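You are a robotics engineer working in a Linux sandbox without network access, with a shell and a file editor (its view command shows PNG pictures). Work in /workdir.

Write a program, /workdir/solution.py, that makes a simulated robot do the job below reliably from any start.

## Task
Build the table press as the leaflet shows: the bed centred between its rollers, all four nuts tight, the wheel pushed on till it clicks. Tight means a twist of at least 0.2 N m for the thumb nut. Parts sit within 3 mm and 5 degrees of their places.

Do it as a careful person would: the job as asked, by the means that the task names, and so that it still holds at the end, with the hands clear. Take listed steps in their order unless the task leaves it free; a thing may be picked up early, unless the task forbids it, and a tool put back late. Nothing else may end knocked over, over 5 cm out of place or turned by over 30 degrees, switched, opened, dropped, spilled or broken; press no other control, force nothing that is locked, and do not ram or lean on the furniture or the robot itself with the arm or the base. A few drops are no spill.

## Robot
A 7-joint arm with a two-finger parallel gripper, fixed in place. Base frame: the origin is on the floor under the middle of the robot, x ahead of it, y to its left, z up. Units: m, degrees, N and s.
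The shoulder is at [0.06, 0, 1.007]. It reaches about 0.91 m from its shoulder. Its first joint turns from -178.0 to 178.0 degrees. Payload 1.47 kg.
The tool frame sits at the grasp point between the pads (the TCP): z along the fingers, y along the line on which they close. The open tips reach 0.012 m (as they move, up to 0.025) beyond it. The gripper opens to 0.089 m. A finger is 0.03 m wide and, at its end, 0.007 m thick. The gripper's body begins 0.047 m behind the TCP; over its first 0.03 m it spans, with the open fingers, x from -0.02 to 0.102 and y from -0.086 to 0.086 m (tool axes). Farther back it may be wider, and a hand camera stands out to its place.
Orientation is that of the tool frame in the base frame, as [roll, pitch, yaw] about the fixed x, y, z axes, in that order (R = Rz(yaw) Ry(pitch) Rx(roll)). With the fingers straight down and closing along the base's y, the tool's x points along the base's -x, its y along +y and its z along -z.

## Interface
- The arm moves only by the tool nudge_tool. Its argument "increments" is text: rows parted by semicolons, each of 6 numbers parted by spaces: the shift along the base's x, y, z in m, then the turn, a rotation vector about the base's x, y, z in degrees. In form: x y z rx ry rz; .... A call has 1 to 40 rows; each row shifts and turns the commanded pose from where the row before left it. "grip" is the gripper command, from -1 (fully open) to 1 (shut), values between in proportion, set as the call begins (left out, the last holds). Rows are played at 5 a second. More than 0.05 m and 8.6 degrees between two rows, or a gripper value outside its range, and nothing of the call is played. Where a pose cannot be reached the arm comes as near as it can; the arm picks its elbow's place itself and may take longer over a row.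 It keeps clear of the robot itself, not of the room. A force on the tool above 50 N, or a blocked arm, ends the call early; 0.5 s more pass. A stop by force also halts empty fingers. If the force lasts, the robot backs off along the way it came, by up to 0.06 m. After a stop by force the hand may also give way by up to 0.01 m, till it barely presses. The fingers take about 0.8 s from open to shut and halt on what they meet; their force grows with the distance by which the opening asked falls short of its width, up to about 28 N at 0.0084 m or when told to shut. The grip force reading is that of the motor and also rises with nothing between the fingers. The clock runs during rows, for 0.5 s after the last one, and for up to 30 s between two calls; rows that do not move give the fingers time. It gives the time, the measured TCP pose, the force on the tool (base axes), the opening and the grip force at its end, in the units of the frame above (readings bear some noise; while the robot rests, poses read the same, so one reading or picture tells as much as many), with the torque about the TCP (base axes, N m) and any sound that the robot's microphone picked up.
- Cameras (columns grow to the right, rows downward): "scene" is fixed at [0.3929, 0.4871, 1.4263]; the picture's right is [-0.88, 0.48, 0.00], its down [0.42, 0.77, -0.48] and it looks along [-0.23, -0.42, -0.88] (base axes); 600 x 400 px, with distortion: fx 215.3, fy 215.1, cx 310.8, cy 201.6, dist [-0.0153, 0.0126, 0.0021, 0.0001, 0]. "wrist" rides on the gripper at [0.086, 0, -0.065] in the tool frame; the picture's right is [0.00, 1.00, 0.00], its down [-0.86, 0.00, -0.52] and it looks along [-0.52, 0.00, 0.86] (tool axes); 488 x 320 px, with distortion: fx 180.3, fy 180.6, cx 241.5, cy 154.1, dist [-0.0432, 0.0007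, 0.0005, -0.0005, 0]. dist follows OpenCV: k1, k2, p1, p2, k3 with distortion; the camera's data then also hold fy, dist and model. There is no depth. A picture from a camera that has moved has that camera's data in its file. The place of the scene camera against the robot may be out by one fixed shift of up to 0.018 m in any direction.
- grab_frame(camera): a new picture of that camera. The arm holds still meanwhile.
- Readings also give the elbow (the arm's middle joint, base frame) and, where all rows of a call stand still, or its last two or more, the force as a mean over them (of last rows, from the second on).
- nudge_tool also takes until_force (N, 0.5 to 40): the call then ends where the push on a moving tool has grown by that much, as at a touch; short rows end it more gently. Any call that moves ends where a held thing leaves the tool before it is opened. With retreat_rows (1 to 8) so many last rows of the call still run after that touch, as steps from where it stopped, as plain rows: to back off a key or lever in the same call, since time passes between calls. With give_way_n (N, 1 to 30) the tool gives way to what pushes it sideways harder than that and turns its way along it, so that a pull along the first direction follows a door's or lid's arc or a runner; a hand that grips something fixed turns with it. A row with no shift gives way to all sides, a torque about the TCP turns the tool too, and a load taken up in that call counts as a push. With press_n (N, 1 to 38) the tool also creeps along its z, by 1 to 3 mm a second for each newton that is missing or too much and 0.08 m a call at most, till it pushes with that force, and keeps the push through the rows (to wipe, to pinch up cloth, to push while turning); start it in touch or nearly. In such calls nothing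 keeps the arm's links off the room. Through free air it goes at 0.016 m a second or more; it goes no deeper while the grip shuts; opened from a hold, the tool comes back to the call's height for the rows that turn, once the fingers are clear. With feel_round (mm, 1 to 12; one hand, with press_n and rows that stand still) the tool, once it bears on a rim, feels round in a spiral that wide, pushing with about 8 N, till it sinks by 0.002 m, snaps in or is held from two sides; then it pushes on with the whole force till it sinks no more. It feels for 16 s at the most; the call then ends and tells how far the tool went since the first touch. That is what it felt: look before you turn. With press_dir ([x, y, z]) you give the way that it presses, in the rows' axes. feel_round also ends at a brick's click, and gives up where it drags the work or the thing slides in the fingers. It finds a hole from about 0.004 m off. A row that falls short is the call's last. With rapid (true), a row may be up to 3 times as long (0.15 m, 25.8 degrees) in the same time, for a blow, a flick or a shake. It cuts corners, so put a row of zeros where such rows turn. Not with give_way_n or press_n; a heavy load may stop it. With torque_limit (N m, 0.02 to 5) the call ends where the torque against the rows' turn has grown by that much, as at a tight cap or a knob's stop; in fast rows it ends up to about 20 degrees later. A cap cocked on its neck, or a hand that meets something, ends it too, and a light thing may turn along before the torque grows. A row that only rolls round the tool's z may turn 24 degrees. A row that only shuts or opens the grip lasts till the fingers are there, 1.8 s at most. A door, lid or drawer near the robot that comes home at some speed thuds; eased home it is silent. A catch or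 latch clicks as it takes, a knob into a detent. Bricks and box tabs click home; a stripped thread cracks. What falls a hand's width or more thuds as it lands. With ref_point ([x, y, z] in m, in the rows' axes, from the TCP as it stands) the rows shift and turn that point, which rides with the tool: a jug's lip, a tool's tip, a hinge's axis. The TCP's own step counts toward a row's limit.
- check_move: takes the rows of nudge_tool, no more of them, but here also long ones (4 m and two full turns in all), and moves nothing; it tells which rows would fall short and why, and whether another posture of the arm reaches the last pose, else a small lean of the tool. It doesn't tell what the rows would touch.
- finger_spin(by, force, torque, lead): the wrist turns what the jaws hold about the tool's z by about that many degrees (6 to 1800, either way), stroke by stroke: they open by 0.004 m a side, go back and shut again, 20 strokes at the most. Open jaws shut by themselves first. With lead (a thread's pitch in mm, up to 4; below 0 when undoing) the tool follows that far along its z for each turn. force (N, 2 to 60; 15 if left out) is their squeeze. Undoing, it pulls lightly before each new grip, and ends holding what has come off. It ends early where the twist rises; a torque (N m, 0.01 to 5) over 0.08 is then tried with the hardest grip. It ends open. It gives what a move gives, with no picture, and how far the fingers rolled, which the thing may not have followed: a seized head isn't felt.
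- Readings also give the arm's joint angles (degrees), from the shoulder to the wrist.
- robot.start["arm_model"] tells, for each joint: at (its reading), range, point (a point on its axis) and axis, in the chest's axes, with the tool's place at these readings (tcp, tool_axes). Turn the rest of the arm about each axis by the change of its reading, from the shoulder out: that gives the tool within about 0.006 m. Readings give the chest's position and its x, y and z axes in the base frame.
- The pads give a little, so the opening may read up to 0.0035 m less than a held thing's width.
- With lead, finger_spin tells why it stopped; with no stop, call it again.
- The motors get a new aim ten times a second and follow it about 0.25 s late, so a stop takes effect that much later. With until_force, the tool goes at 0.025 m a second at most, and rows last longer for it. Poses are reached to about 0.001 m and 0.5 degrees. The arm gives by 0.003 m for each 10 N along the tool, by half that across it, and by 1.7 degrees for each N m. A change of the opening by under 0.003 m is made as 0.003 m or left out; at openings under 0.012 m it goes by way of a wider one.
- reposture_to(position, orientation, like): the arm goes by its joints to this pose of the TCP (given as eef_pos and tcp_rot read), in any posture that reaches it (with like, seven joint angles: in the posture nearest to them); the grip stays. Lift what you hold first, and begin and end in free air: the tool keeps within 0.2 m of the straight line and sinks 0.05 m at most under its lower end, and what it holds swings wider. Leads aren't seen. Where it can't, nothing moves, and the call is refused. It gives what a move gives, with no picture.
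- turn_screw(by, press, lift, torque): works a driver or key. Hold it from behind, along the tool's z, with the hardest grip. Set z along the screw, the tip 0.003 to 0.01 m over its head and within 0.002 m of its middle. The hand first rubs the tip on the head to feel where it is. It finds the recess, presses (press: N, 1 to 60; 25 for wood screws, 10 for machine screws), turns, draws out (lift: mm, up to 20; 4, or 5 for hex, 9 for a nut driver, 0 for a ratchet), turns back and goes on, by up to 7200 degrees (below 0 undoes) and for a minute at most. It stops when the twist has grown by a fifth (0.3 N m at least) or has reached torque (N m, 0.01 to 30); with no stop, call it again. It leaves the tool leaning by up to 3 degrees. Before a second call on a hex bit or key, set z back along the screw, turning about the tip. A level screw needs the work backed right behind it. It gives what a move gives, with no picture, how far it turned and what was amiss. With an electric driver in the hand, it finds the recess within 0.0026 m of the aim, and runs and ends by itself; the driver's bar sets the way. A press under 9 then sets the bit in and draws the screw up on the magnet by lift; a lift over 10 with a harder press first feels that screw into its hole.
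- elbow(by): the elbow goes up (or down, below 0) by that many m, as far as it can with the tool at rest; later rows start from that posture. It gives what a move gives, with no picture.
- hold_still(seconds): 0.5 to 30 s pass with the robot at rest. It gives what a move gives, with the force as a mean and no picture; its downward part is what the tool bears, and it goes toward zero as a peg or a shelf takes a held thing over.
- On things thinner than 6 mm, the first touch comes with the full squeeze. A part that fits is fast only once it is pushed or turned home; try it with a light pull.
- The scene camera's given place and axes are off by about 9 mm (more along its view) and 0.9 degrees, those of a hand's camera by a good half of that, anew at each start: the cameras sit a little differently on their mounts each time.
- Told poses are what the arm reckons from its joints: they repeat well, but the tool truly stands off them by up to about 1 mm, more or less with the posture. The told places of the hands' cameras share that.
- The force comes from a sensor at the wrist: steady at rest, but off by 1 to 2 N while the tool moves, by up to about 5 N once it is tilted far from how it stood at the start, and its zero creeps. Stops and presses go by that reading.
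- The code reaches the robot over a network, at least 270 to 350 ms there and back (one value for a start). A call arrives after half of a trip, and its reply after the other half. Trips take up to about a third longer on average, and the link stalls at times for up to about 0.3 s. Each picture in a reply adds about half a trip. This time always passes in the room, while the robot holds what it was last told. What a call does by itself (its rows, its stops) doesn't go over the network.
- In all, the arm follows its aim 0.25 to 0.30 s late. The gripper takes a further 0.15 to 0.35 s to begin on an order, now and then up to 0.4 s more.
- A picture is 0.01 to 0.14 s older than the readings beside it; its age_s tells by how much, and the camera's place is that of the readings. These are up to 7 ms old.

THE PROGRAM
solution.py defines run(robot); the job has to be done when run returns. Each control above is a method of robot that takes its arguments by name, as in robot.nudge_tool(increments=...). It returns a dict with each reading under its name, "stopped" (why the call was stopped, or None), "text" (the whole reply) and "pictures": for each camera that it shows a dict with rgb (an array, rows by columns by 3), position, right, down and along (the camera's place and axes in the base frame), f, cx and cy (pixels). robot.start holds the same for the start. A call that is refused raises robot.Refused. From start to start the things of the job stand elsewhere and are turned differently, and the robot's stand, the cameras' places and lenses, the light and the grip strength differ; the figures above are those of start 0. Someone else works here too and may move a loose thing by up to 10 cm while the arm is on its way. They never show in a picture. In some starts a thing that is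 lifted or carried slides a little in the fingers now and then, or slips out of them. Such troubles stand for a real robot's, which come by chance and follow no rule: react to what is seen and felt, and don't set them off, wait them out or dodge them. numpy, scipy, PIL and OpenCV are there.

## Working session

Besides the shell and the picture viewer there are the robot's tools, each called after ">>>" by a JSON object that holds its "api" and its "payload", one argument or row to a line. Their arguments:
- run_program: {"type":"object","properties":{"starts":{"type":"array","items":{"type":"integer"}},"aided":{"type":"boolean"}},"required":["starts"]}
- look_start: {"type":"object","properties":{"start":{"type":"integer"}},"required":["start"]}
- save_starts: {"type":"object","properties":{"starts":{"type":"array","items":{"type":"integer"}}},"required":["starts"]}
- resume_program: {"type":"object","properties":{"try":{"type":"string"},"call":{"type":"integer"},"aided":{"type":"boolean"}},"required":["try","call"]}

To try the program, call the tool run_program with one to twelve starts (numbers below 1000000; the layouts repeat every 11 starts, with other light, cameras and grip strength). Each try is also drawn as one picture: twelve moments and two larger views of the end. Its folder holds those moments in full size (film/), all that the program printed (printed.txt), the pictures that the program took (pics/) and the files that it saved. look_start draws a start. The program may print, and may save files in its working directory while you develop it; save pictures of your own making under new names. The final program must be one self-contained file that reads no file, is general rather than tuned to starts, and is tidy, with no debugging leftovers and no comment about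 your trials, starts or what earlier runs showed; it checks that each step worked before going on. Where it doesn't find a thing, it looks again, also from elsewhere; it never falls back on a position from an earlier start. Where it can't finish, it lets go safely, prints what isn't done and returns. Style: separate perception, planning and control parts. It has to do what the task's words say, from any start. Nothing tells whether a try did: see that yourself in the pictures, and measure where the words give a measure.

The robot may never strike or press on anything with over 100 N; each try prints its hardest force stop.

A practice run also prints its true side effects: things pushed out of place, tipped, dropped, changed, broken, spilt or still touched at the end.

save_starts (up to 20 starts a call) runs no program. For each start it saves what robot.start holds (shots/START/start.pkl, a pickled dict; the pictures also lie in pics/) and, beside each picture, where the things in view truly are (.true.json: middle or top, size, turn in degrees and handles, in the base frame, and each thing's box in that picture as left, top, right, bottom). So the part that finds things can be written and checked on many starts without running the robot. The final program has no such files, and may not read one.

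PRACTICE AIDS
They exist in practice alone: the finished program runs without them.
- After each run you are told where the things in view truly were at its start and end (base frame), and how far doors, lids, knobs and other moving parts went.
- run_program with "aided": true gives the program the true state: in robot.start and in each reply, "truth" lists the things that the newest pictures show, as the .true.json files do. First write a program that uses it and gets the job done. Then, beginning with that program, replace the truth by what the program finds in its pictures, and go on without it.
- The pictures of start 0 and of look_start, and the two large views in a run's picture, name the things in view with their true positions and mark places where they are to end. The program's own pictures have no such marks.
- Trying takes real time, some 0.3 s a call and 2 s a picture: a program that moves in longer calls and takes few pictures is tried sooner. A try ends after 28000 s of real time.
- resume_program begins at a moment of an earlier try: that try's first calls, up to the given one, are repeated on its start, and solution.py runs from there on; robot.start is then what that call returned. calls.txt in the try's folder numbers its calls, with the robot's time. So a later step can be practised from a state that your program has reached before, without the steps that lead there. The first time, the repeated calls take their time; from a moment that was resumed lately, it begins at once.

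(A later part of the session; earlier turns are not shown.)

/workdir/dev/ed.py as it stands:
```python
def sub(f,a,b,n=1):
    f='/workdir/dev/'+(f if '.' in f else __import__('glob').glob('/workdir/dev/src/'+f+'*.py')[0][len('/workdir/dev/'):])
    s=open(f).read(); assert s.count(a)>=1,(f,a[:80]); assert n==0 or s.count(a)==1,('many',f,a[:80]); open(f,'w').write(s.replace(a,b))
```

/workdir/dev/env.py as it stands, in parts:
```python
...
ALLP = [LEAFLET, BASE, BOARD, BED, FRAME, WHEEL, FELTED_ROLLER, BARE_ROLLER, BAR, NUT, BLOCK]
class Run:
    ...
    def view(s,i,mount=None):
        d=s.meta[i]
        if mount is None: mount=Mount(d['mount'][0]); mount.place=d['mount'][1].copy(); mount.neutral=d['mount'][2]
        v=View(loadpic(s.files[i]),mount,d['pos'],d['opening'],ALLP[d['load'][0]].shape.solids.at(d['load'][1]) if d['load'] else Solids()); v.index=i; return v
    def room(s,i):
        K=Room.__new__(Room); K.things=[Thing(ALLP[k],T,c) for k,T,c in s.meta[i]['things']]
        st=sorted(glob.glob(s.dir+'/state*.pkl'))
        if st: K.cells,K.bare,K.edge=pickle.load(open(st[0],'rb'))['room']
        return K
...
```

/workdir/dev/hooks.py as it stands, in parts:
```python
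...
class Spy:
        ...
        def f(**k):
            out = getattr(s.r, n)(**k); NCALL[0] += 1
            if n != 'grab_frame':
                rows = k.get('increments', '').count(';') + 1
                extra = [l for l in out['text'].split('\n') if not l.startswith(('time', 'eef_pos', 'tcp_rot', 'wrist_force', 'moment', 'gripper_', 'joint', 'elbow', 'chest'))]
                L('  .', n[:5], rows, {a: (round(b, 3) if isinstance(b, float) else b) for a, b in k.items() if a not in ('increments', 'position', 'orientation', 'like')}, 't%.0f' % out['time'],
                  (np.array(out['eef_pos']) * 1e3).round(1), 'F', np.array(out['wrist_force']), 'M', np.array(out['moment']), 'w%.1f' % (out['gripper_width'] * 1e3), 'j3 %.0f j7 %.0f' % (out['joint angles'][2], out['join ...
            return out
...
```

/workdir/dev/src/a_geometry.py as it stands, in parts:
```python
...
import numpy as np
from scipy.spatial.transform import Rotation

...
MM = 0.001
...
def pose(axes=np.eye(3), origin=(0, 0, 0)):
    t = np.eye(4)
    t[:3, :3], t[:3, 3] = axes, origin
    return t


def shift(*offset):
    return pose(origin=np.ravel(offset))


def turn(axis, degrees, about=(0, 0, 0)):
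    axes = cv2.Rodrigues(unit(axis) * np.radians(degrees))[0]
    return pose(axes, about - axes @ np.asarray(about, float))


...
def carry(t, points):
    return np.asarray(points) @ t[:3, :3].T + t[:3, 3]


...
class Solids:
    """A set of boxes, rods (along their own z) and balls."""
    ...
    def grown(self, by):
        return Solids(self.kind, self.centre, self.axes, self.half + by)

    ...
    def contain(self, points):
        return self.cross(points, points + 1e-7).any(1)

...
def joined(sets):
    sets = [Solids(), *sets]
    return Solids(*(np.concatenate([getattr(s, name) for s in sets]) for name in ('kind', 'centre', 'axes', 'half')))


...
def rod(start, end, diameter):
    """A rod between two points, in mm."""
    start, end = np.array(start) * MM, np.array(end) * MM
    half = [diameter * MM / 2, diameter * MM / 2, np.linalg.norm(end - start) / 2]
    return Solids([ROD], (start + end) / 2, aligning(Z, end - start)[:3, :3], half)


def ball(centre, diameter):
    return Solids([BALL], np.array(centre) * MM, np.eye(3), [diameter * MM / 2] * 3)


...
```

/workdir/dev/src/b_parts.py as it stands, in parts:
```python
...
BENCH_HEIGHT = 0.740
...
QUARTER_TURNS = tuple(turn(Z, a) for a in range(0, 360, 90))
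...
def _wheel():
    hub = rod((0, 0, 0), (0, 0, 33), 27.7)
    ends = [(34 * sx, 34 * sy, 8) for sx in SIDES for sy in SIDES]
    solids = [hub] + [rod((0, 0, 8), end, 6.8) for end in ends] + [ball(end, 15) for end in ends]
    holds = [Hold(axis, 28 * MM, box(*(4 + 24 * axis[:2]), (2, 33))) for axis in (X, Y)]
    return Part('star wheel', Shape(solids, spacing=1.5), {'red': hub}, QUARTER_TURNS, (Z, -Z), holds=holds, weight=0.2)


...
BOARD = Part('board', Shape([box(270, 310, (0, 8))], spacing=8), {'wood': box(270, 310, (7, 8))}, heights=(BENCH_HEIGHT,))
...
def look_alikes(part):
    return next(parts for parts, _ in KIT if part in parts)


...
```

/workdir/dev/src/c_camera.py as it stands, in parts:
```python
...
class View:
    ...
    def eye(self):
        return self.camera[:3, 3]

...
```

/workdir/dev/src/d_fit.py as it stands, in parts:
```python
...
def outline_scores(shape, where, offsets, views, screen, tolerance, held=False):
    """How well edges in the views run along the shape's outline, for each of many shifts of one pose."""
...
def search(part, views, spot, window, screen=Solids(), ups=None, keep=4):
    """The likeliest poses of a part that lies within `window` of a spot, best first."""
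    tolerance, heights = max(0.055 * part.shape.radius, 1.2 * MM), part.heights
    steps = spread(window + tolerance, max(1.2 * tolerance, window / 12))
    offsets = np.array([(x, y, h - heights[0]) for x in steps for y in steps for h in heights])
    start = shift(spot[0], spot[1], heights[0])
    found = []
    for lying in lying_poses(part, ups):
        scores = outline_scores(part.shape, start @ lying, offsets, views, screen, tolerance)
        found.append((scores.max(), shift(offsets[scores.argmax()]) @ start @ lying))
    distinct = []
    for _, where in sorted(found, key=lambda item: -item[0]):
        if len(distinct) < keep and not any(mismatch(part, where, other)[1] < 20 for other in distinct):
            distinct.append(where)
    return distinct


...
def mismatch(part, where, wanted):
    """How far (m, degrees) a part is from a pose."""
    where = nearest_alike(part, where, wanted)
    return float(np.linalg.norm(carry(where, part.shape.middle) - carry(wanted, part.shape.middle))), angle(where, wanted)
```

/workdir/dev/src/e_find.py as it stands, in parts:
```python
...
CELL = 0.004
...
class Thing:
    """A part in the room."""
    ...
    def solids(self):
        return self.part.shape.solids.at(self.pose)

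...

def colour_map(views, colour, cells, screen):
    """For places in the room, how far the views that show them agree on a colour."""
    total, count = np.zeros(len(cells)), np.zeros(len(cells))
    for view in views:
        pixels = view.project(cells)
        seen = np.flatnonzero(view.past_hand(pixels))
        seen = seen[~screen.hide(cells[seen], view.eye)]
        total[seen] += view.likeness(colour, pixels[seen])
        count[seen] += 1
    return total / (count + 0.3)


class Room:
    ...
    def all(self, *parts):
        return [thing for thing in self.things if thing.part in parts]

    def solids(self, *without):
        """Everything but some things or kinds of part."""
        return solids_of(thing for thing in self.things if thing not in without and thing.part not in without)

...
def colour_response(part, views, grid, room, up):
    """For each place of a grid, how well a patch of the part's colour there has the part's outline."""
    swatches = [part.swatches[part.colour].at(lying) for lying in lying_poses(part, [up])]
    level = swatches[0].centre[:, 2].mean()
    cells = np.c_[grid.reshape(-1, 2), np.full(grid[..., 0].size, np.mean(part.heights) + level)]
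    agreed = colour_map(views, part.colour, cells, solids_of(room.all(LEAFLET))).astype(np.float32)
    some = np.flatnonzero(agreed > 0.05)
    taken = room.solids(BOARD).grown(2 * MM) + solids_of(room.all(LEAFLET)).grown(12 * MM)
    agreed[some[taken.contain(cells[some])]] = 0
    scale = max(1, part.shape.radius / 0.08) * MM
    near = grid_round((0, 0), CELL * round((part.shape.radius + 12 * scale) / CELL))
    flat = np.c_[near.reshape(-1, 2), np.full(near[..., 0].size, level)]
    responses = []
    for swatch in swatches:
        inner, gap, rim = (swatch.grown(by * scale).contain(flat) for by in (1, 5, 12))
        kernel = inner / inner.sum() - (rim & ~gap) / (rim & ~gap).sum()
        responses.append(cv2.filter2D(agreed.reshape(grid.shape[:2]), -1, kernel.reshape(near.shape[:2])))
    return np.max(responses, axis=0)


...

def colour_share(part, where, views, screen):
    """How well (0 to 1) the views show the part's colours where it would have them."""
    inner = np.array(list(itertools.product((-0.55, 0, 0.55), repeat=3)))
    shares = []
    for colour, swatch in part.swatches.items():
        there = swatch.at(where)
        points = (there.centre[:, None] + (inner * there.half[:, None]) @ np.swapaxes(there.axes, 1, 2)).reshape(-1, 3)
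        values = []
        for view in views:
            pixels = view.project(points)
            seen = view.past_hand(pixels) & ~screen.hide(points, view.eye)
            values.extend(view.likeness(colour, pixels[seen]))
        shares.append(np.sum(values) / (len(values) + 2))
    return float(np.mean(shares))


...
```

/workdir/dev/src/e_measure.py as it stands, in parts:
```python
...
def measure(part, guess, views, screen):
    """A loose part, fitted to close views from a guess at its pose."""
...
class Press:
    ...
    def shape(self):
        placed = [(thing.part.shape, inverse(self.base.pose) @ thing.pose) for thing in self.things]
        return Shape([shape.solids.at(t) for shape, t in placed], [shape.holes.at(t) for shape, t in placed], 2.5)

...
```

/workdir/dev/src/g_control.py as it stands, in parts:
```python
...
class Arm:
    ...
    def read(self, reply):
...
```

View /workdir/pics/a.png

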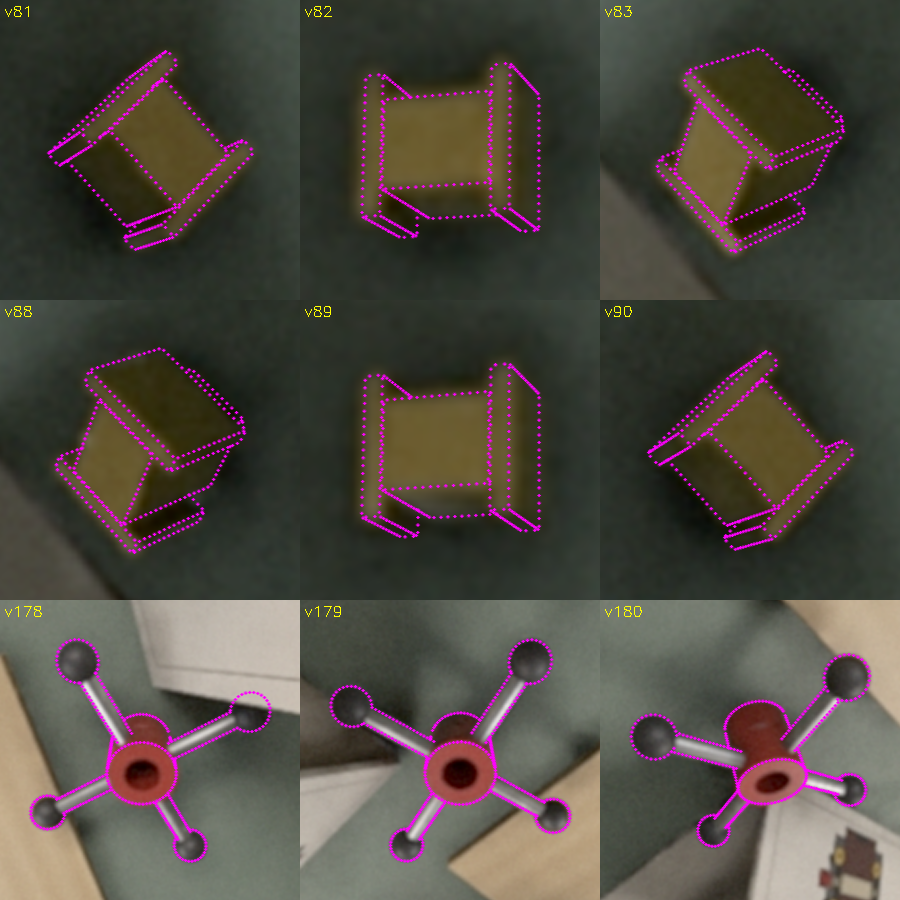

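```bash
cd /workdir/dev; cat /workdir/runs/0{19,22}_*/log.txt | grep 'recognise .* True' | sed -E 's/.*recognise (.*) True.*score ([-0-9.]+).*/\2 \1/' | python3 -c "
import sys,collections,numpy as np
d=collections.defaultdict(list)
for l in sys.stdin:
    s,n=l.strip().split(' ',1); d[n].append(float(s))
for n,v in d.items(): print(n,len(v),np.percentile(v,[0,10,50,100]).round(2))
"; cat > t25.py <<'EOF'
exec(open('/workdir/dev/env.py').read())
import collections
rng=np.random.default_rng(0); out=collections.defaultdict(list)
for run in sys.argv[1:]:
    R=Run(run)
    for e in [e for e in R.events if e[0]=='rec'][:17]:
        part,T=ALLP[e[2][0][0]],e[2][0][1]; V=[R.view(i) for i in e[1]]; K=R.room(e[1][0])
        for d in (0.02,0.07):
            a=rng.uniform(0,6.28); t=Thing(part,shift(d*np.cos(a),d*np.sin(a),0)@T@turn(Z,rng.uniform(-20,20)))
            me=min(K.things,key=lambda x:np.linalg.norm(x.middle-carry(T,part.shape.middle)))
            scr=K.solids(me,BOARD)
            g=[(part,t.pose)]+[(p,x) for p in look_alikes(part) for x in search(p,V,t.middle,max(.006,.1*part.shape.radius),scr,p.ups[:p.usual_ups],3)]
            b=max((measure(p,x,V,scr) for p,x in g),key=lambda f:f.score)
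            if np.linalg.norm(b.middle-carry(T,part.shape.middle))>0.004: out[part.name,d].append(round(b.score,2))
for k,v in sorted(out.items()): print(k,sorted(v)[::-1][:8])
EOF
(python3 t25.py 022_start25 022_start28 > /tmp/a.txt 2>&1 & python3 t25.py 022_start32 019_start4 > /tmp/b.txt 2>&1; wait); cat /tmp/a.txt /tmp/b.txt | sed 's/np.float64//g' | tr -d '()' | sort; sed -n 100,303p src/a_geometry.py
```

```text
side frame 29 [0.56 0.61 0.67 0.76]
bare roller 12 [0.45 0.45 0.51 0.56]
bed 13 [0.71 0.72 0.74 0.83]
felted roller 12 [0.47 0.48 0.52 0.56]
bearing block 35 [0.42 0.43 0.53 0.64]
bridge bar 28 [0.47 0.53 0.6  0.72]
star wheel 25 [0.53 0.54 0.63 0.68]
thumb nut 12 [0.68 0.68 0.7  0.76]
'bare roller', 0.02 [0.26, 0.15]
'bare roller', 0.02 [0.35, 0.32]
'bare roller', 0.07 [0.05, 0.04]
'bare roller', 0.07 [0.05, 0.05]
'bearing block', 0.02 [0.16, 0.13, 0.13, 0.11]
'bearing block', 0.02 [0.21, 0.2, 0.13, 0.09, 0.07]
'bearing block', 0.07 [0.01, 0.0, 0.0, 0.0]
'bearing block', 0.07 [0.07, 0.0, 0.0, 0.0, 0.0]
'bed', 0.07 [0.12, 0.12]
'bed', 0.07 [0.21, 0.17]
'bridge bar', 0.02 [0.29, 0.24, 0.24, 0.19]
'bridge bar', 0.02 [0.43, 0.36, 0.36, 0.14, 0.1]
'bridge bar', 0.07 [0.03, 0.0, 0.0, 0.0, 0.0]
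'bridge bar', 0.07 [0.06, 0.02, 0.0, 0.0]
'felted roller', 0.07 [0.07, 0.05]
'felted roller', 0.07 [0.09, 0.06]
'side frame', 0.02 [0.58, 0.22]
'side frame', 0.02 [0.58, 0.28, 0.17]
'side frame', 0.07 [0.12, 0.11, 0.08, 0.03]
'side frame', 0.07 [0.27, 0.23, 0.2, 0.02]
'star wheel', 0.02 [0.18, 0.15, 0.14, 0.14, 0.12]
'star wheel', 0.02 [0.19, 0.13]
'star wheel', 0.07 [0.0, 0.0, 0.0, 0.0, 0.0]
'star wheel', 0.07 [0.02, 0.02]
'thumb nut', 0.02 [0.18, 0.14, 0.08, 0.02]
'thumb nut', 0.02 [0.19, 0.08, 0.08, 0.06, 0.04, 0.04, 0.03, 0.02]
'thumb nut', 0.07 [0.02, 0.0, 0.0, 0.0]
'thumb nut', 0.07 [0.1, 0.01, 0.01, 0.01, 0.0, 0.0, 0.0, 0.0]
    return float(np.degrees(np.arctan2(v[1], v[0])))


def wrap(degrees):
    return (degrees + 180) % 360 - 180


BOX, ROD, BALL = range(3)


class Solids:
    """A set of boxes, rods (along their own z) and balls."""

    def __init__(self, kind=(), centre=(), axes=(), half=()):
        self.kind = np.array(kind, int)
        self.centre = np.reshape(centre, (-1, 3))
        self.axes = np.reshape(axes, (-1, 3, 3))
        self.half = np.reshape(half, (-1, 3))

    def __len__(self):
        return len(self.kind)

    def __getitem__(self, which):
        return Solids(self.kind[which], self.centre[which], self.axes[which], self.half[which])

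    def __add__(self, other):
        return joined([self, other])

    def at(self, t):
        return Solids(self.kind, carry(t, self.centre), t[:3, :3] @ self.axes, self.half)

    def at_each(self, poses):
        centres = np.einsum('pij,sj->psi', poses[:, :3, :3], self.centre) + poses[:, None, :3, 3]
        count = len(poses)
        return Solids(np.tile(self.kind, count), centres, poses[:, None, :3, :3] @ self.axes, np.tile(self.half, (count, 1)))

    def boxed(self):
        """The same solids with each thick rod as the four slabs of an octagon."""
        thick = (self.kind == ROD) & (self.half[:, 0] > 9 * MM)
        rods = self[thick]
        return self[~thick] + joined(
            Solids(rods.kind * 0, rods.centre, rods.axes @ turn(Z, a)[:3, :3], rods.half * [1, 0.415, 1])
            for a in (0, 45, 90, 135))

    def grown(self, by):
        return Solids(self.kind, self.centre, self.axes, self.half + by)

    def extent(self, direction):
        """How far the solids reach along a direction."""
        d = direction @ self.axes
        boxes = (np.abs(d) * self.half).sum(1)
        rods = np.hypot(d[:, 0], d[:, 1]) * self.half[:, 0] + np.abs(d[:, 2]) * self.half[:, 2]
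        return float((self.centre @ direction + np.choose(self.kind, [boxes, rods, self.half[:, 0]])).max())

    def cross(self, starts, ends):
        """Which segments (rows) pass through which solids (columns)."""
        ways, centres = ends - starts, self.centre.T
        ahead = ways @ centres - (ways * starts).sum(1)[:, None]
        length = (ways * ways).sum(1)[:, None] + 1e-30
        share = np.clip(ahead / length, 0, 1)
        apart = (starts * starts).sum(1)[:, None] - 2 * starts @ centres + (centres * centres).sum(0)
        crossed = apart - share * (2 * ahead - share * length) < (self.half * self.half).sum(1)
        i, j = np.nonzero(crossed)
        axes, half, kind = self.axes[j], self.half[j].T, self.kind[j]
        o, d = (np.einsum('ni,nij->jn', v, axes) for v in (starts[i] - self.centre[j], ways[i]))
        d = np.where(np.abs(d) < 1e-12, 1e-12, d)
        a, b = (-half - o) / d, (half - o) / d
        enter, leave = np.minimum(a, b).max(0, initial=0), np.maximum(a, b).min(0, initial=1)
        curved = np.array([kind != BOX, kind != BOX, kind == BALL])
        dd, od, oo = ((u * v * curved).sum(0) for u, v in ((d, d), (o, d), (o, o)))
        span = np.sqrt(np.maximum(od ** 2 - dd * (oo - half[0] ** 2), 0))
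        within = np.maximum(enter * dd, -od - span) < np.minimum(leave * dd, -od + span)
        crossed[i, j] = np.where(kind == BOX, enter < leave, within)
        return crossed

    def hide(self, points, eye):
        """Which points can't be seen from the eye."""
        return self.cross(points, eye).any(1)

    def contain(self, points):
        return self.cross(points, points + 1e-7).any(1)

    def gaps(self, other, enough=0.03):
        """For each solid, the room (up to `enough`) that its box leaves to the other boxes."""
        local = (self.centre @ np.hstack([*other.axes, np.zeros((3, 0))])).reshape(len(self), len(other), 3)
        outside = np.maximum(np.abs(local - np.einsum('bi,bij->bj', other.centre, other.axes)) - other.half, 0)
        near = (np.linalg.norm(self.half, axis=1) + enough) ** 2
        i, j = np.nonzero(np.einsum('abj,abj->ab', outside, outside) < near[:, None])
        r = np.swapaxes(self.axes[i], 1, 2) @ other.axes[j]
        t = np.einsum('nji,nj->ni', self.axes[i], other.centre[j] - self.centre[i])
        q, a, b = np.abs(r), self.half[i], other.half[j]
        own_faces = np.abs(t) - a - np.einsum('nik,nk->ni', q, b)
        other_faces = np.abs(np.einsum('ni,nik->nk', t, r)) - b - np.einsum('nik,ni->nk', q, a)
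        u, v = [1, 2, 0], [2, 0, 1]
        edges = (np.abs(t[:, v, None] * r[:, u] - t[:, u, None] * r[:, v])
                 - a[:, u, None] * q[:, v] - a[:, v, None] * q[:, u]
                 - b[:, None, u] * q[:, :, v] - b[:, None, v] * q[:, :, u])
        sine = np.sqrt(np.maximum(1 - r * r, 0))
        edges = np.where(sine > 0.01, edges / np.maximum(sine, 0.01), -1).reshape(-1, 9)
        room = np.full(len(self), float(enough))
        np.minimum.at(room, i, np.hstack([own_faces, other_faces, edges]).max(1))
        return room


def joined(sets):
    sets = [Solids(), *sets]
    return Solids(*(np.concatenate([getattr(s, name) for s in sets]) for name in ('kind', 'centre', 'axes', 'half')))


def box(x, y, z):
    """A box from three spans in mm; a single number is a width about zero."""
    spans = np.array([(-s / 2, s / 2) if np.isscalar(s) else s for s in (x, y, z)], float) * MM
    return Solids([BOX], spans.mean(1), np.eye(3), np.abs(spans[:, 1] - spans[:, 0]) / 2)


def rod(start, end, diameter):
    """A rod between two points, in mm."""
    start, end = np.array(start) * MM, np.array(end) * MM
    half = [diameter * MM / 2, diameter * MM / 2, np.linalg.norm(end - start) / 2]
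    return Solids([ROD], (start + end) / 2, aligning(Z, end - start)[:3, :3], half)


def ball(centre, diameter):
    return Solids([BALL], np.array(centre) * MM, np.eye(3), [diameter * MM / 2] * 3)


def spread(half, spacing):
    """Evenly spread places from -half to half, without the ends."""
    count = max(1, int(2 * half / spacing + 0.37))
    return ((np.arange(count) + 0.5) / count * 2 - 1) * half


def ring(radius, spacing):
    a = spread(np.pi, min(spacing / radius, 0.5))
    return np.c_[np.cos(a), np.sin(a), 0 * a]


class Shape:
    """Solids with holes, and the lines along which a picture of them shows edges."""

    def __init__(self, solids, holes=(), spacing=2):
        self.solids, self.holes, self.spacing = joined(solids), joined(holes), spacing * MM
        edges = [self._creases(self.solids[[i]]) for i in range(len(self.solids))]
        edges += [self._creases(self.holes[[i]], hollow=True) for i in range(len(self.holes))]
        points, one, other = np.concatenate(edges, axis=1)
        seam = (self.solids.contain(points + (one - other) * 0.1 * MM)
                | self.solids.contain(points + (other - one) * 0.1 * MM))
        seam &= ~self.holes.grown(0.2 * MM).contain(points)
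        self.creases = points[~seam], one[~seam], other[~seam]
        low, high = (s * np.array([self.solids.extent(s * a) for a in (X, Y, Z)]) for s in (-1, 1))
        self.middle, self.radius = (low + high) / 2, np.linalg.norm(high - low) / 2
        self.centroid = np.average(self.solids.centre, axis=0, weights=self.solids.half.prod(1))

    def _creases(self, solid, hollow=False):
        """Points on a solid's sharp edges, with the normals of the two faces that meet there."""
        half, rows = solid.half[0], [np.zeros((3, 0, 3))]
        if solid.kind[0] == BOX:
            for k, s, t in itertools.product(range(3), (-1, 1), (-1, 1)):
                along, one, other = np.roll(np.eye(3), -k, axis=0) * [[1], [s], [t]]
                points = np.outer(spread(half[k], self.spacing), along) + (one + other) * half
                rows.append(np.broadcast_arrays(points, one, other))
        elif solid.kind[0] == ROD:
            out = ring(half[0], self.spacing)
            for end in (Z, -Z):
                rows.append(np.broadcast_arrays((out + end) * half, end, end if hollow else out))
        creases = np.concatenate(rows, axis=1) @ solid.axes[0].T
        creases[0] += solid.centre[0]
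        return creases

    def lines(self, eye):
        """Edge points as seen from an eye: places, directions, which face the eye, which are outline."""
        points, one, other = self.creases
        sight = unit(eye - points)
        a, b = (one * sight).sum(1), (other * sight).sum(1)
        along = np.cross(one, other)
        flat = np.linalg.norm(along, axis=1) < 0.5
        if flat.any():
            nearest = np.linalg.norm(points[flat, None] - self.holes.centre, axis=-1).argmin(1)
            along[flat] = unit(np.cross(one[flat], points[flat] - self.holes.centre[nearest]))
        rows = [(points, along, np.maximum(a, b) > 0.05, (np.minimum(a, b) < 0) | flat)]
        for kind, centre, axes, half in zip(*vars(self.solids).values()):
            if kind == BOX:
                continue
            axis, to_eye = axes[:, 2], eye - centre
            if kind == ROD:
                to_eye = to_eye - axis * (to_eye @ axis)
            lean = min(half[0] / max(np.linalg.norm(to_eye), 1e-9), 1)
            if kind == ROD:
                steps = spread(half[2], self.spacing)
                sides = np.outer(np.repeat([1, -1], len(steps)), unit(np.cross(axis, to_eye)))
                middle, along = centre + np.outer(np.tile(steps, 2), axis), np.broadcast_to(axis, sides.shape)
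            else:
                sides = ring(half[0], self.spacing) @ aligning(Z, to_eye)[:3, :3].T
                middle, along = centre, unit(np.cross(to_eye, sides))
            points = middle + half[0] * (lean * unit(to_eye) + np.sqrt(1 - lean ** 2) * sides)
            rows.append((points, along, np.full(len(points), lean < 1), np.ones(len(points), bool)))
        return tuple(np.concatenate(column) for column in zip(*rows))

    def seen_lines(self, eye):
        points, along, facing, outline = self.lines(eye)
        seen = np.flatnonzero(facing)
        lifted = points[seen] + unit(eye - points[seen]) * 0.3 * MM
        seen = seen[~self.solids.grown(-0.1 * MM).hide(lifted, eye)]
        return points[seen], along[seen], outline[seen], seen
```

```bash
cd /workdir/dev; cat > e11.py <<'EOF'
from ed import sub
sub('a_','from scipy.spatial.transform import Rotation','from scipy import ndimage\nfrom scipy.spatial.transform import Rotation')
sub('b_',"""    solids = [hub] + [rod((0, 0, 8), end, 6.8) for end in ends] + [ball(end, 15) for end in ends]
""","""    knobs = [ball(end, 15) for end in ends]
    solids = [hub, *knobs] + [rod((0, 0, 8), end, 6.8) for end in ends]
""")
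sub('b_',"""{'red': hub}, QUARTER_TURNS, (Z, -Z), holds=holds, weight=0.2)""","""{'red': hub, 'black': joined(knobs)}, QUARTER_TURNS, (Z, -Z),
                holds=holds, weight=0.2)""")
sub('e_find',"""def colour_map(views, colour, cells, screen):
""","""def colour_map(views, colour, cells, screen, doubt=0.3):
""")
sub('e_find',"total / (count + 0.3)","total / (count + doubt)")
sub('e_find',"""    level = swatches[0].centre[:, 2].mean()
""","""    level = swatches[0].centre[:, 2].max()
""")
sub('e_find',"""def colour_share(part, where, views, screen):
    \"\"\"How well (0 to 1) the views show the part's colours where it would have them.\"\"\"
    inner = np.array(list(itertools.product((-0.55, 0, 0.55), repeat=3)))
    shares = []
    for colour, swatch in part.swatches.items():
        there = swatch.at(where)
        points = (there.centre[:, None] + (inner * there.half[:, None]) @ np.swapaxes(there.axes, 1, 2)).reshape(-1, 3)
        values = []
""","""def lattice(solids, share):
    \"\"\"Three by three by three points in each solid, out to a share of its size.\"\"\"
    steps = np.array(list(itertools.product((-share, 0, share), repeat=3)))
    return (solids.centre[:, None] + (steps * solids.half[:, None]) @ np.swapaxes(solids.axes, 1, 2)).reshape(-1, 3)


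def colour_share(part, where, views, screen):
    \"\"\"How well (0 to 1) the views show the part's colours where it would have them.\"\"\"
    shares = []
    for colour, swatch in part.swatches.items():
        points, values = lattice(swatch.at(where), 0.55), []
""")
open('src/e_find.py','a').write('''

class ColourCloud:
    """How far the views agree on a colour, all through the free space over a stretch of the bench."""

    def __init__(self, colour, views, spot, radius, screen):
        across, up = np.arange(-radius, radius, CELL), np.arange(-CELL, 0.18, CELL)
        grid = np.stack(np.meshgrid(spot[0] + across, spot[1] + across, BENCH_HEIGHT + CELL / 2 + up, indexing='ij'), -1)
        self.cells, self.values = grid.reshape(-1, 3), np.zeros(grid[..., 0].size)
        some = np.flatnonzero((colour_map(views, colour, self.cells, Solids()) > 0.2) & (self.cells[:, 2] > BENCH_HEIGHT))
        for batch in np.array_split(some, len(some) // 20000 + 1):
            self.values[batch] = colour_map(views, colour, self.cells[batch], screen, 1) ** 2
        self.field = ndimage.gaussian_filter(self.values.reshape(grid.shape[:3]), 0.6)

    def at(self, points):
        return ndimage.map_coordinates(self.field, np.moveaxis((points - self.cells[0]) / CELL, -1, 0), order=1)


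def fill_colours(part, views, spot, radius, screen, count=1500):
    """Poses, any way up and at any height, in which a part fills out its colours round a spot; the best first."""
    random, patches = np.random.default_rng(0), []
    for colour, swatch in part.swatches.items():
        shell = lattice(swatch.grown(8 * MM), 1)
        shell = random.permutation(shell[~swatch.grown(6 * MM).contain(shell)])[:26]
        inner = random.permutation(lattice(swatch, 0.7))[:40]
        patches.append((ColourCloud(colour, views, spot, radius + part.shape.radius, screen), inner, shell))

    def merits(turns, places):
        def mean(cloud, points):
            return cloud.at(places[:, None] + (points - part.shape.middle) @ turns.inv().as_matrix()).mean(1)
        return sum(mean(cloud, inner) - 0.7 * mean(cloud, shell) for cloud, inner, shell in patches)

    cloud = patches[0][0]
    odds = cloud.values ** 2 * (np.linalg.norm(cloud.cells[:, :2] - spot[:2], axis=1) < radius)
    if odds.max() < 0.02:
        return []
    turns, places = Rotation.from_quat(random.normal(size=(count, 4))), random.choice(cloud.cells, count, p=odds / odds.sum())
    best = merits(turns, places)
    for scale in np.geomspace(0.4, 0.04, 70):
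        new_turns = Rotation.from_rotvec(scale * random.normal(size=(count, 3))) * turns
        new_places = places + 0.6 * scale * part.shape.radius * random.normal(size=(count, 3))
        new = merits(new_turns, new_places)
        better = np.flatnonzero(new > best)
        if len(better):
            turns[better], places[better], best[better] = new_turns[better], new_places[better], new[better]
    return [pose(turns[k].as_matrix(), places[k]) @ shift(-part.shape.middle) for k in np.argsort(-best) if best[k] > 0.3 * best.max()]


def search_tumbled(part, views, spot, radius, screen, keep):
    """The likeliest poses of a part that may lie anyhow, and on anything, within a radius of a spot."""
    tolerance = max(0.055 * part.shape.radius, 1.2 * MM)
    offsets = 1.2 * tolerance * np.array(list(itertools.product(range(-2, 3), repeat=3)))
    found = []
    for where in distinct(part, fill_colours(part, views, spot, radius, screen), 250, 12):
        scores = outline_scores(part.shape, where, offsets, views, screen, tolerance)
        found.append((scores.max(), shift(offsets[scores.argmax()]) @ where))
    return distinct(part, [where for _, where in sorted(found, key=lambda item: -item[0])], keep, 12)
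''')
sub('d_fit','''    distinct = []
    for _, where in sorted(found, key=lambda item: -item[0]):
        if len(distinct) < keep and not any(mismatch(part, where, other)[1] < 20 for other in distinct):
            distinct.append(where)
    return distinct
''','''    return distinct(part, [where for _, where in sorted(found, key=lambda item: -item[0])], keep, 20)


def distinct(part, poses, count, degrees):
    """The first few poses that differ from each other by some angle, or by a shift of the same size."""
    arms = part.shape.radius * (np.eye(3) if part.round_about is None else part.round_about[None])
    marks, kept, taken = part.shape.middle + np.vstack([arms, -arms]), [], np.zeros((0, 2 * len(arms), 3))
    for where in poses:
        if (np.linalg.norm(taken - carry(where, marks), axis=-1).max(1) > np.radians(degrees) * part.shape.radius).all():
            kept.append(where)
            taken = np.concatenate([taken, [carry(where @ t, marks) for t in part.alike]])
        if len(kept) == count:
            break
    return kept
''')
EOF
python3 e11.py; cat > t26.py <<'EOF'
exec(open('/workdir/dev/env.py').read())
for run in sys.argv[1:]:
    R=Run(run); seen=set()
    for e in [e for e in R.events if e[0]=='rec'][:18]:
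        part,T=ALLP[e[2][0][0]],e[2][0][1]; V=[R.view(i) for i in e[1]]; K=R.room(e[1][0])
        if (part,round(T[2,2])) in seen: continue
        seen.add((part,round(T[2,2])))
        mid=carry(T,part.shape.middle); me=min(K.things,key=lambda x:np.linalg.norm(x.middle-mid)); scr=K.solids(me,BOARD)
        t0=time.time(); G=search_tumbled(part,V,mid+[0.01,0.005,0],0.02+0.5*part.shape.radius,scr,6); t1=time.time()
        F=[measure(part,x,V,scr) for x in G]
        print(run,part.name,'true %.2f'%measure(part,T,V,scr).score,'%.1fs'%(t1-t0),' '.join('%.2f(%.0f,%.0f)'%(f.score,mismatch(part,f.pose,T)[0]*1e3,mismatch(part,f.pose,T)[1]) for f in F),flush=True)
EOF
(python3 t26.py 022_start25 022_start24 > /tmp/a.txt 2>&1 & python3 t26.py 022_start28 019_start4 > /tmp/b.txt 2>&1; wait); cat /tmp/a.txt /tmp/b.txt | cut -c5-
```

```text
start25 side frame true 0.75 2.4s 0.75(0,0) 0.64(11,180) 0.58(11,180) 0.64(11,180) 0.59(0,180) 0.64(11,180)
start25 bare roller true 0.54 2.7s 0.53(0,0) 0.23(14,30) 0.49(1,2) 0.39(3,7) 0.22(6,35) 0.28(1,10)
start25 bed true 0.80 2.3s 0.80(0,0) 0.75(18,180) 0.75(18,180) 0.75(18,180) 0.75(17,180) 0.80(0,0)
start25 felted roller true 0.55 3.4s 0.56(0,0) 0.57(0,0) 0.38(20,180) 0.18(45,17) 0.13(44,26) 0.10(48,45)
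start25 bearing block true 0.53 2.0s 0.39(2,179) 0.53(0,0) 0.33(5,21) 0.40(1,174) 0.39(1,174) 0.53(0,0)
start25 bridge bar true 0.70 2.4s 0.29(78,66) 0.21(94,63) 0.20(80,80) 0.39(10,38) 0.13(92,85) 0.19(98,55)
start25 bridge bar true 0.65 2.4s 0.62(15,179) 0.65(0,0) 0.65(0,0) 0.62(15,179) 0.62(15,179) 0.63(15,178)
start25 thumb nut true 0.72 1.4s 0.72(0,0) 0.71(0,0) 0.71(0,0) 0.48(4,179) 0.48(4,179) 0.72(0,0)
start25 star wheel true 0.58 3.7s 0.58(0,0) 0.59(0,0) 0.58(0,0) 0.59(0,0) 0.58(0,0) 0.44(17,180)
start24 side frame true 0.61 2.5s 0.61(0,0) 0.50(11,180) 0.54(0,180) 0.61(0,0) 0.54(0,180) 0.55(0,180)
start24 bare roller true 0.44 3.1s 0.44(0,0) 0.30(4,4) 0.20(4,20) 0.18(4,18) 0.23(5,13) 0.15(13,36)
start24 bed true 0.72 2.8s 0.64(18,180) 0.72(0,0) 0.64(18,180) 0.64(18,180) 0.61(18,180) 0.45(13,177)
start24 felted roller true 0.47 3.9s 0.47(0,0) 0.47(0,0) 0.35(20,180) 0.32(3,5) 0.27(1,10) 0.35(0,180)
start24 bearing block true 0.55 2.1s 0.43(3,115) 0.38(1,122) 0.38(2,89) 0.41(3,121) 0.40(2,77) 0.41(3,121)
start24 bearing block true 0.54 2.0s 0.33(2,102) 0.31(2,111) 0.35(2,96) 0.31(3,115) 0.35(4,97) 0.33(1,75)
start28 side frame true 0.66 2.7s 0.60(11,180) 0.66(0,0) 0.60(11,180) 0.54(11,180) 0.60(11,180) 0.52(0,180)
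start28 bare roller true 0.47 3.0s 0.47(0,0) 0.46(0,0) 0.34(4,5) 0.35(5,7) 0.20(7,17) 0.19(6,42)
start28 bed true 0.77 2.4s 0.67(18,180) 0.67(18,180) 0.77(0,0) 0.77(0,0) 0.67(18,180) 0.30(13,175)
start28 felted roller true 0.52 3.8s 0.52(0,0) 0.52(0,0) 0.38(20,180) 0.38(21,178) 0.25(4,6) 0.35(4,6)
start28 bearing block true 0.52 2.1s 0.39(4,179) 0.41(4,179) 0.52(0,0) 0.36(2,176) 0.52(0,0) 0.42(4,179)
start28 bridge bar true 0.57 2.6s 0.55(15,179) 0.55(15,180) 0.55(15,180) 0.57(0,0) 0.56(15,179) 0.56(15,180)
start28 thumb nut true 0.68 1.6s 0.68(0,0) 0.67(0,0) 0.68(0,0) 0.68(0,0) 0.67(0,0) 0.68(0,0)
start28 star wheel true 0.52 3.9s 0.52(0,0) 0.51(0,0) 0.52(0,0) 0.52(0,0) 0.52(0,0) 0.52(0,0)
start28 star wheel true 0.54 4.1s 0.54(0,0) 0.54(0,0) 0.54(0,0) 0.54(0,0) 0.54(0,0) 0.54(0,0)
start4 side frame true 0.67 2.8s 0.54(0,180) 0.67(0,0) 0.56(11,180) 0.67(0,0) 0.49(11,180) 0.67(0,0)
start4 bare roller true 0.50 3.0s 0.50(0,0) 0.38(3,8) 0.49(0,0) 0.22(11,33) 0.22(11,27) 0.18(26,50)
start4 bed true 0.71 2.5s 0.63(17,180) 0.71(0,0) 0.63(17,180) 0.63(17,180) 0.63(17,180) 0.71(0,0)
start4 felted roller true 0.50 3.8s 0.50(0,0) 0.30(21,177) 0.39(1,4) 0.25(7,9) 0.32(20,180) 0.49(0,0)
start4 bearing block true 0.50 2.1s 0.31(2,85) 0.33(1,105) 0.29(1,106) 0.32(2,88) 0.30(2,111) 0.29(2,87)
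start4 bridge bar true 0.56 2.6s 0.56(0,0) 0.56(0,0) 0.53(15,178) 0.56(0,0) 0.53(15,178) 0.47(15,178)
start4 star wheel true 0.56 3.9s 0.56(0,0) 0.56(0,0) 0.56(0,0) 0.56(0,0) 0.56(0,0) 0.56(0,0)
```

```bash
cd /workdir/dev; cat > e12.py <<'EOF'
from ed import sub
sub('e_find',"better = np.flatnonzero(new > best)","better = np.flatnonzero(new > best - 0.015)")
sub('e_find',"""    found = []
    for where in distinct(part, fill_colours(part, views, spot, radius, screen), 250, 12):
""","""    found, apart = [], max(12, np.degrees(7 * MM / part.shape.radius))
    for where in distinct(part, fill_colours(part, views, spot, radius, screen), 500, apart):
""")
sub('e_find',"keep, 12)","keep, apart)")
sub('e_find',"count=1500","count=2500")
EOF
python3 e12.py; sed -i 's/^        seen.add.*/        seen.add((part,round(T[2,2])))\n        if part not in (BLOCK,BAR): continue/; s/^        if (part,round(T\[2,2\])) in seen: continue//' t26.py; (python3 t26.py 022_start25 022_start24 > /tmp/a.txt 2>&1 & python3 t26.py 022_start28 019_start4 > /tmp/b.txt 2>&1; wait); cat /tmp/a.txt /tmp/b.txt | cut -c5- | head -26
```

```text
start25 bearing block true 0.53 3.9s 0.53(0,0) 0.53(0,0) 0.40(1,173) 0.40(3,176) 0.36(4,108) 0.34(1,90)
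start25 bearing block true 0.55 3.8s 0.56(0,0) 0.46(0,180) 0.37(1,120) 0.47(0,180) 0.34(4,86) 0.37(1,101)
start25 bridge bar true 0.70 4.6s 0.15(101,56) 0.24(81,68) 0.17(100,42) 0.16(90,101) 0.19(94,56) 0.45(12,48)
start25 bridge bar true 0.61 4.1s 0.61(0,0) 0.47(3,20) 0.61(0,0) 0.56(15,180) 0.56(15,180) 0.61(0,0)
start25 bridge bar true 0.65 4.0s 0.62(15,178) 0.62(15,179) 0.65(0,0) 0.34(15,141) 0.63(15,178) 0.62(15,178)
start24 bearing block true 0.55 3.5s 0.42(3,122) 0.38(1,125) 0.34(3,124) 0.38(2,89) 0.32(0,172) 0.44(4,117)
start24 bearing block true 0.53 3.7s 0.40(4,119) 0.35(1,81) 0.46(3,119) 0.33(1,114) 0.47(4,119) 0.39(3,114)
start24 bearing block true 0.54 3.8s 0.44(1,180) 0.44(3,174) 0.30(3,116) 0.44(1,180) 0.32(3,97) 0.36(2,100)
start24 bearing block true 0.13 3.6s 0.38(4,99) 0.39(4,99) 0.39(1,88) 0.29(3,109) 0.36(1,88) 0.31(2,106)
start24 bearing block true 0.43 3.3s 0.37(1,112) 0.40(4,120) 0.35(3,104) 0.40(3,120) 0.41(3,124) 0.37(2,110)
start24 bearing block true 0.38 3.2s 0.33(3,111) 0.37(2,106) 0.41(2,112) 0.35(2,124) 0.37(2,112) 0.36(3,124)
start24 bearing block true 0.43 3.1s 0.37(3,124) 0.41(4,120) 0.39(3,105) 0.41(2,112) 0.33(2,109) 0.31(4,121)
start24 bearing block true 0.38 3.0s 0.41(2,112) 0.36(1,110) 0.39(4,119) 0.36(1,107) 0.32(4,100) 0.30(4,97)
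start24 bearing block true 0.47 2.9s 0.41(2,112) 0.39(4,119) 0.38(3,122) 0.24(7,128) 0.36(3,105) 0.36(4,119)
start24 bearing block true 0.39 2.9s 0.41(2,112) 0.28(1,133) 0.40(2,113) 0.35(3,108) 0.34(5,115) 0.38(4,118)
start24 bearing block true 0.44 2.9s 0.38(2,112) 0.39(4,120) 0.21(11,128) 0.38(2,112) 0.44(0,0) 0.35(3,124)
start24 bearing block true 0.40 3.0s 0.38(1,112) 0.37(1,112) 0.39(4,119) 0.30(3,104) 0.32(1,118) 0.32(4,97)
start24 bearing block true 0.41 3.3s 0.41(3,5) 0.39(3,170) 0.37(3,170) 0.32(4,160) 0.32(3,160) 0.42(4,120)
start28 bearing block true 0.52 3.9s 0.36(1,114) 0.38(3,178) 0.52(0,0) 0.32(2,104) 0.52(0,0) 0.52(0,1)
start28 bearing block true 0.53 3.9s 0.34(4,174) 0.53(0,0) 0.53(0,0) 0.29(2,122) 0.53(0,0) 0.28(0,90)
start28 bridge bar true 0.57 4.8s 0.55(15,179) 0.56(15,180) 0.57(0,0) 0.56(15,180) 0.57(0,0) 0.56(15,180)
start28 bridge bar true 0.60 4.3s 0.60(0,0) 0.54(15,173) 0.56(15,179) 0.60(0,0) 0.39(12,132) 0.60(0,0)
start4 bearing block true 0.50 3.4s 0.29(1,106) 0.34(2,82) 0.33(4,118) 0.35(1,106) 0.32(2,84) 0.32(4,118)
start4 bearing block true 0.48 3.5s 0.29(1,112) 0.35(2,109) 0.34(1,107) 0.31(1,97) 0.40(2,121) 0.32(2,125)
start4 bridge bar true 0.56 4.7s 0.56(0,0) 0.53(15,178) 0.56(0,0) 0.53(15,178) 0.53(15,178) 0.29(11,167)
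start4 bridge bar true 0.66 4.5s 0.64(15,179) 0.66(0,0) 0.66(0,0) 0.64(15,179) 0.66(0,0) 0.65(15,180)
```

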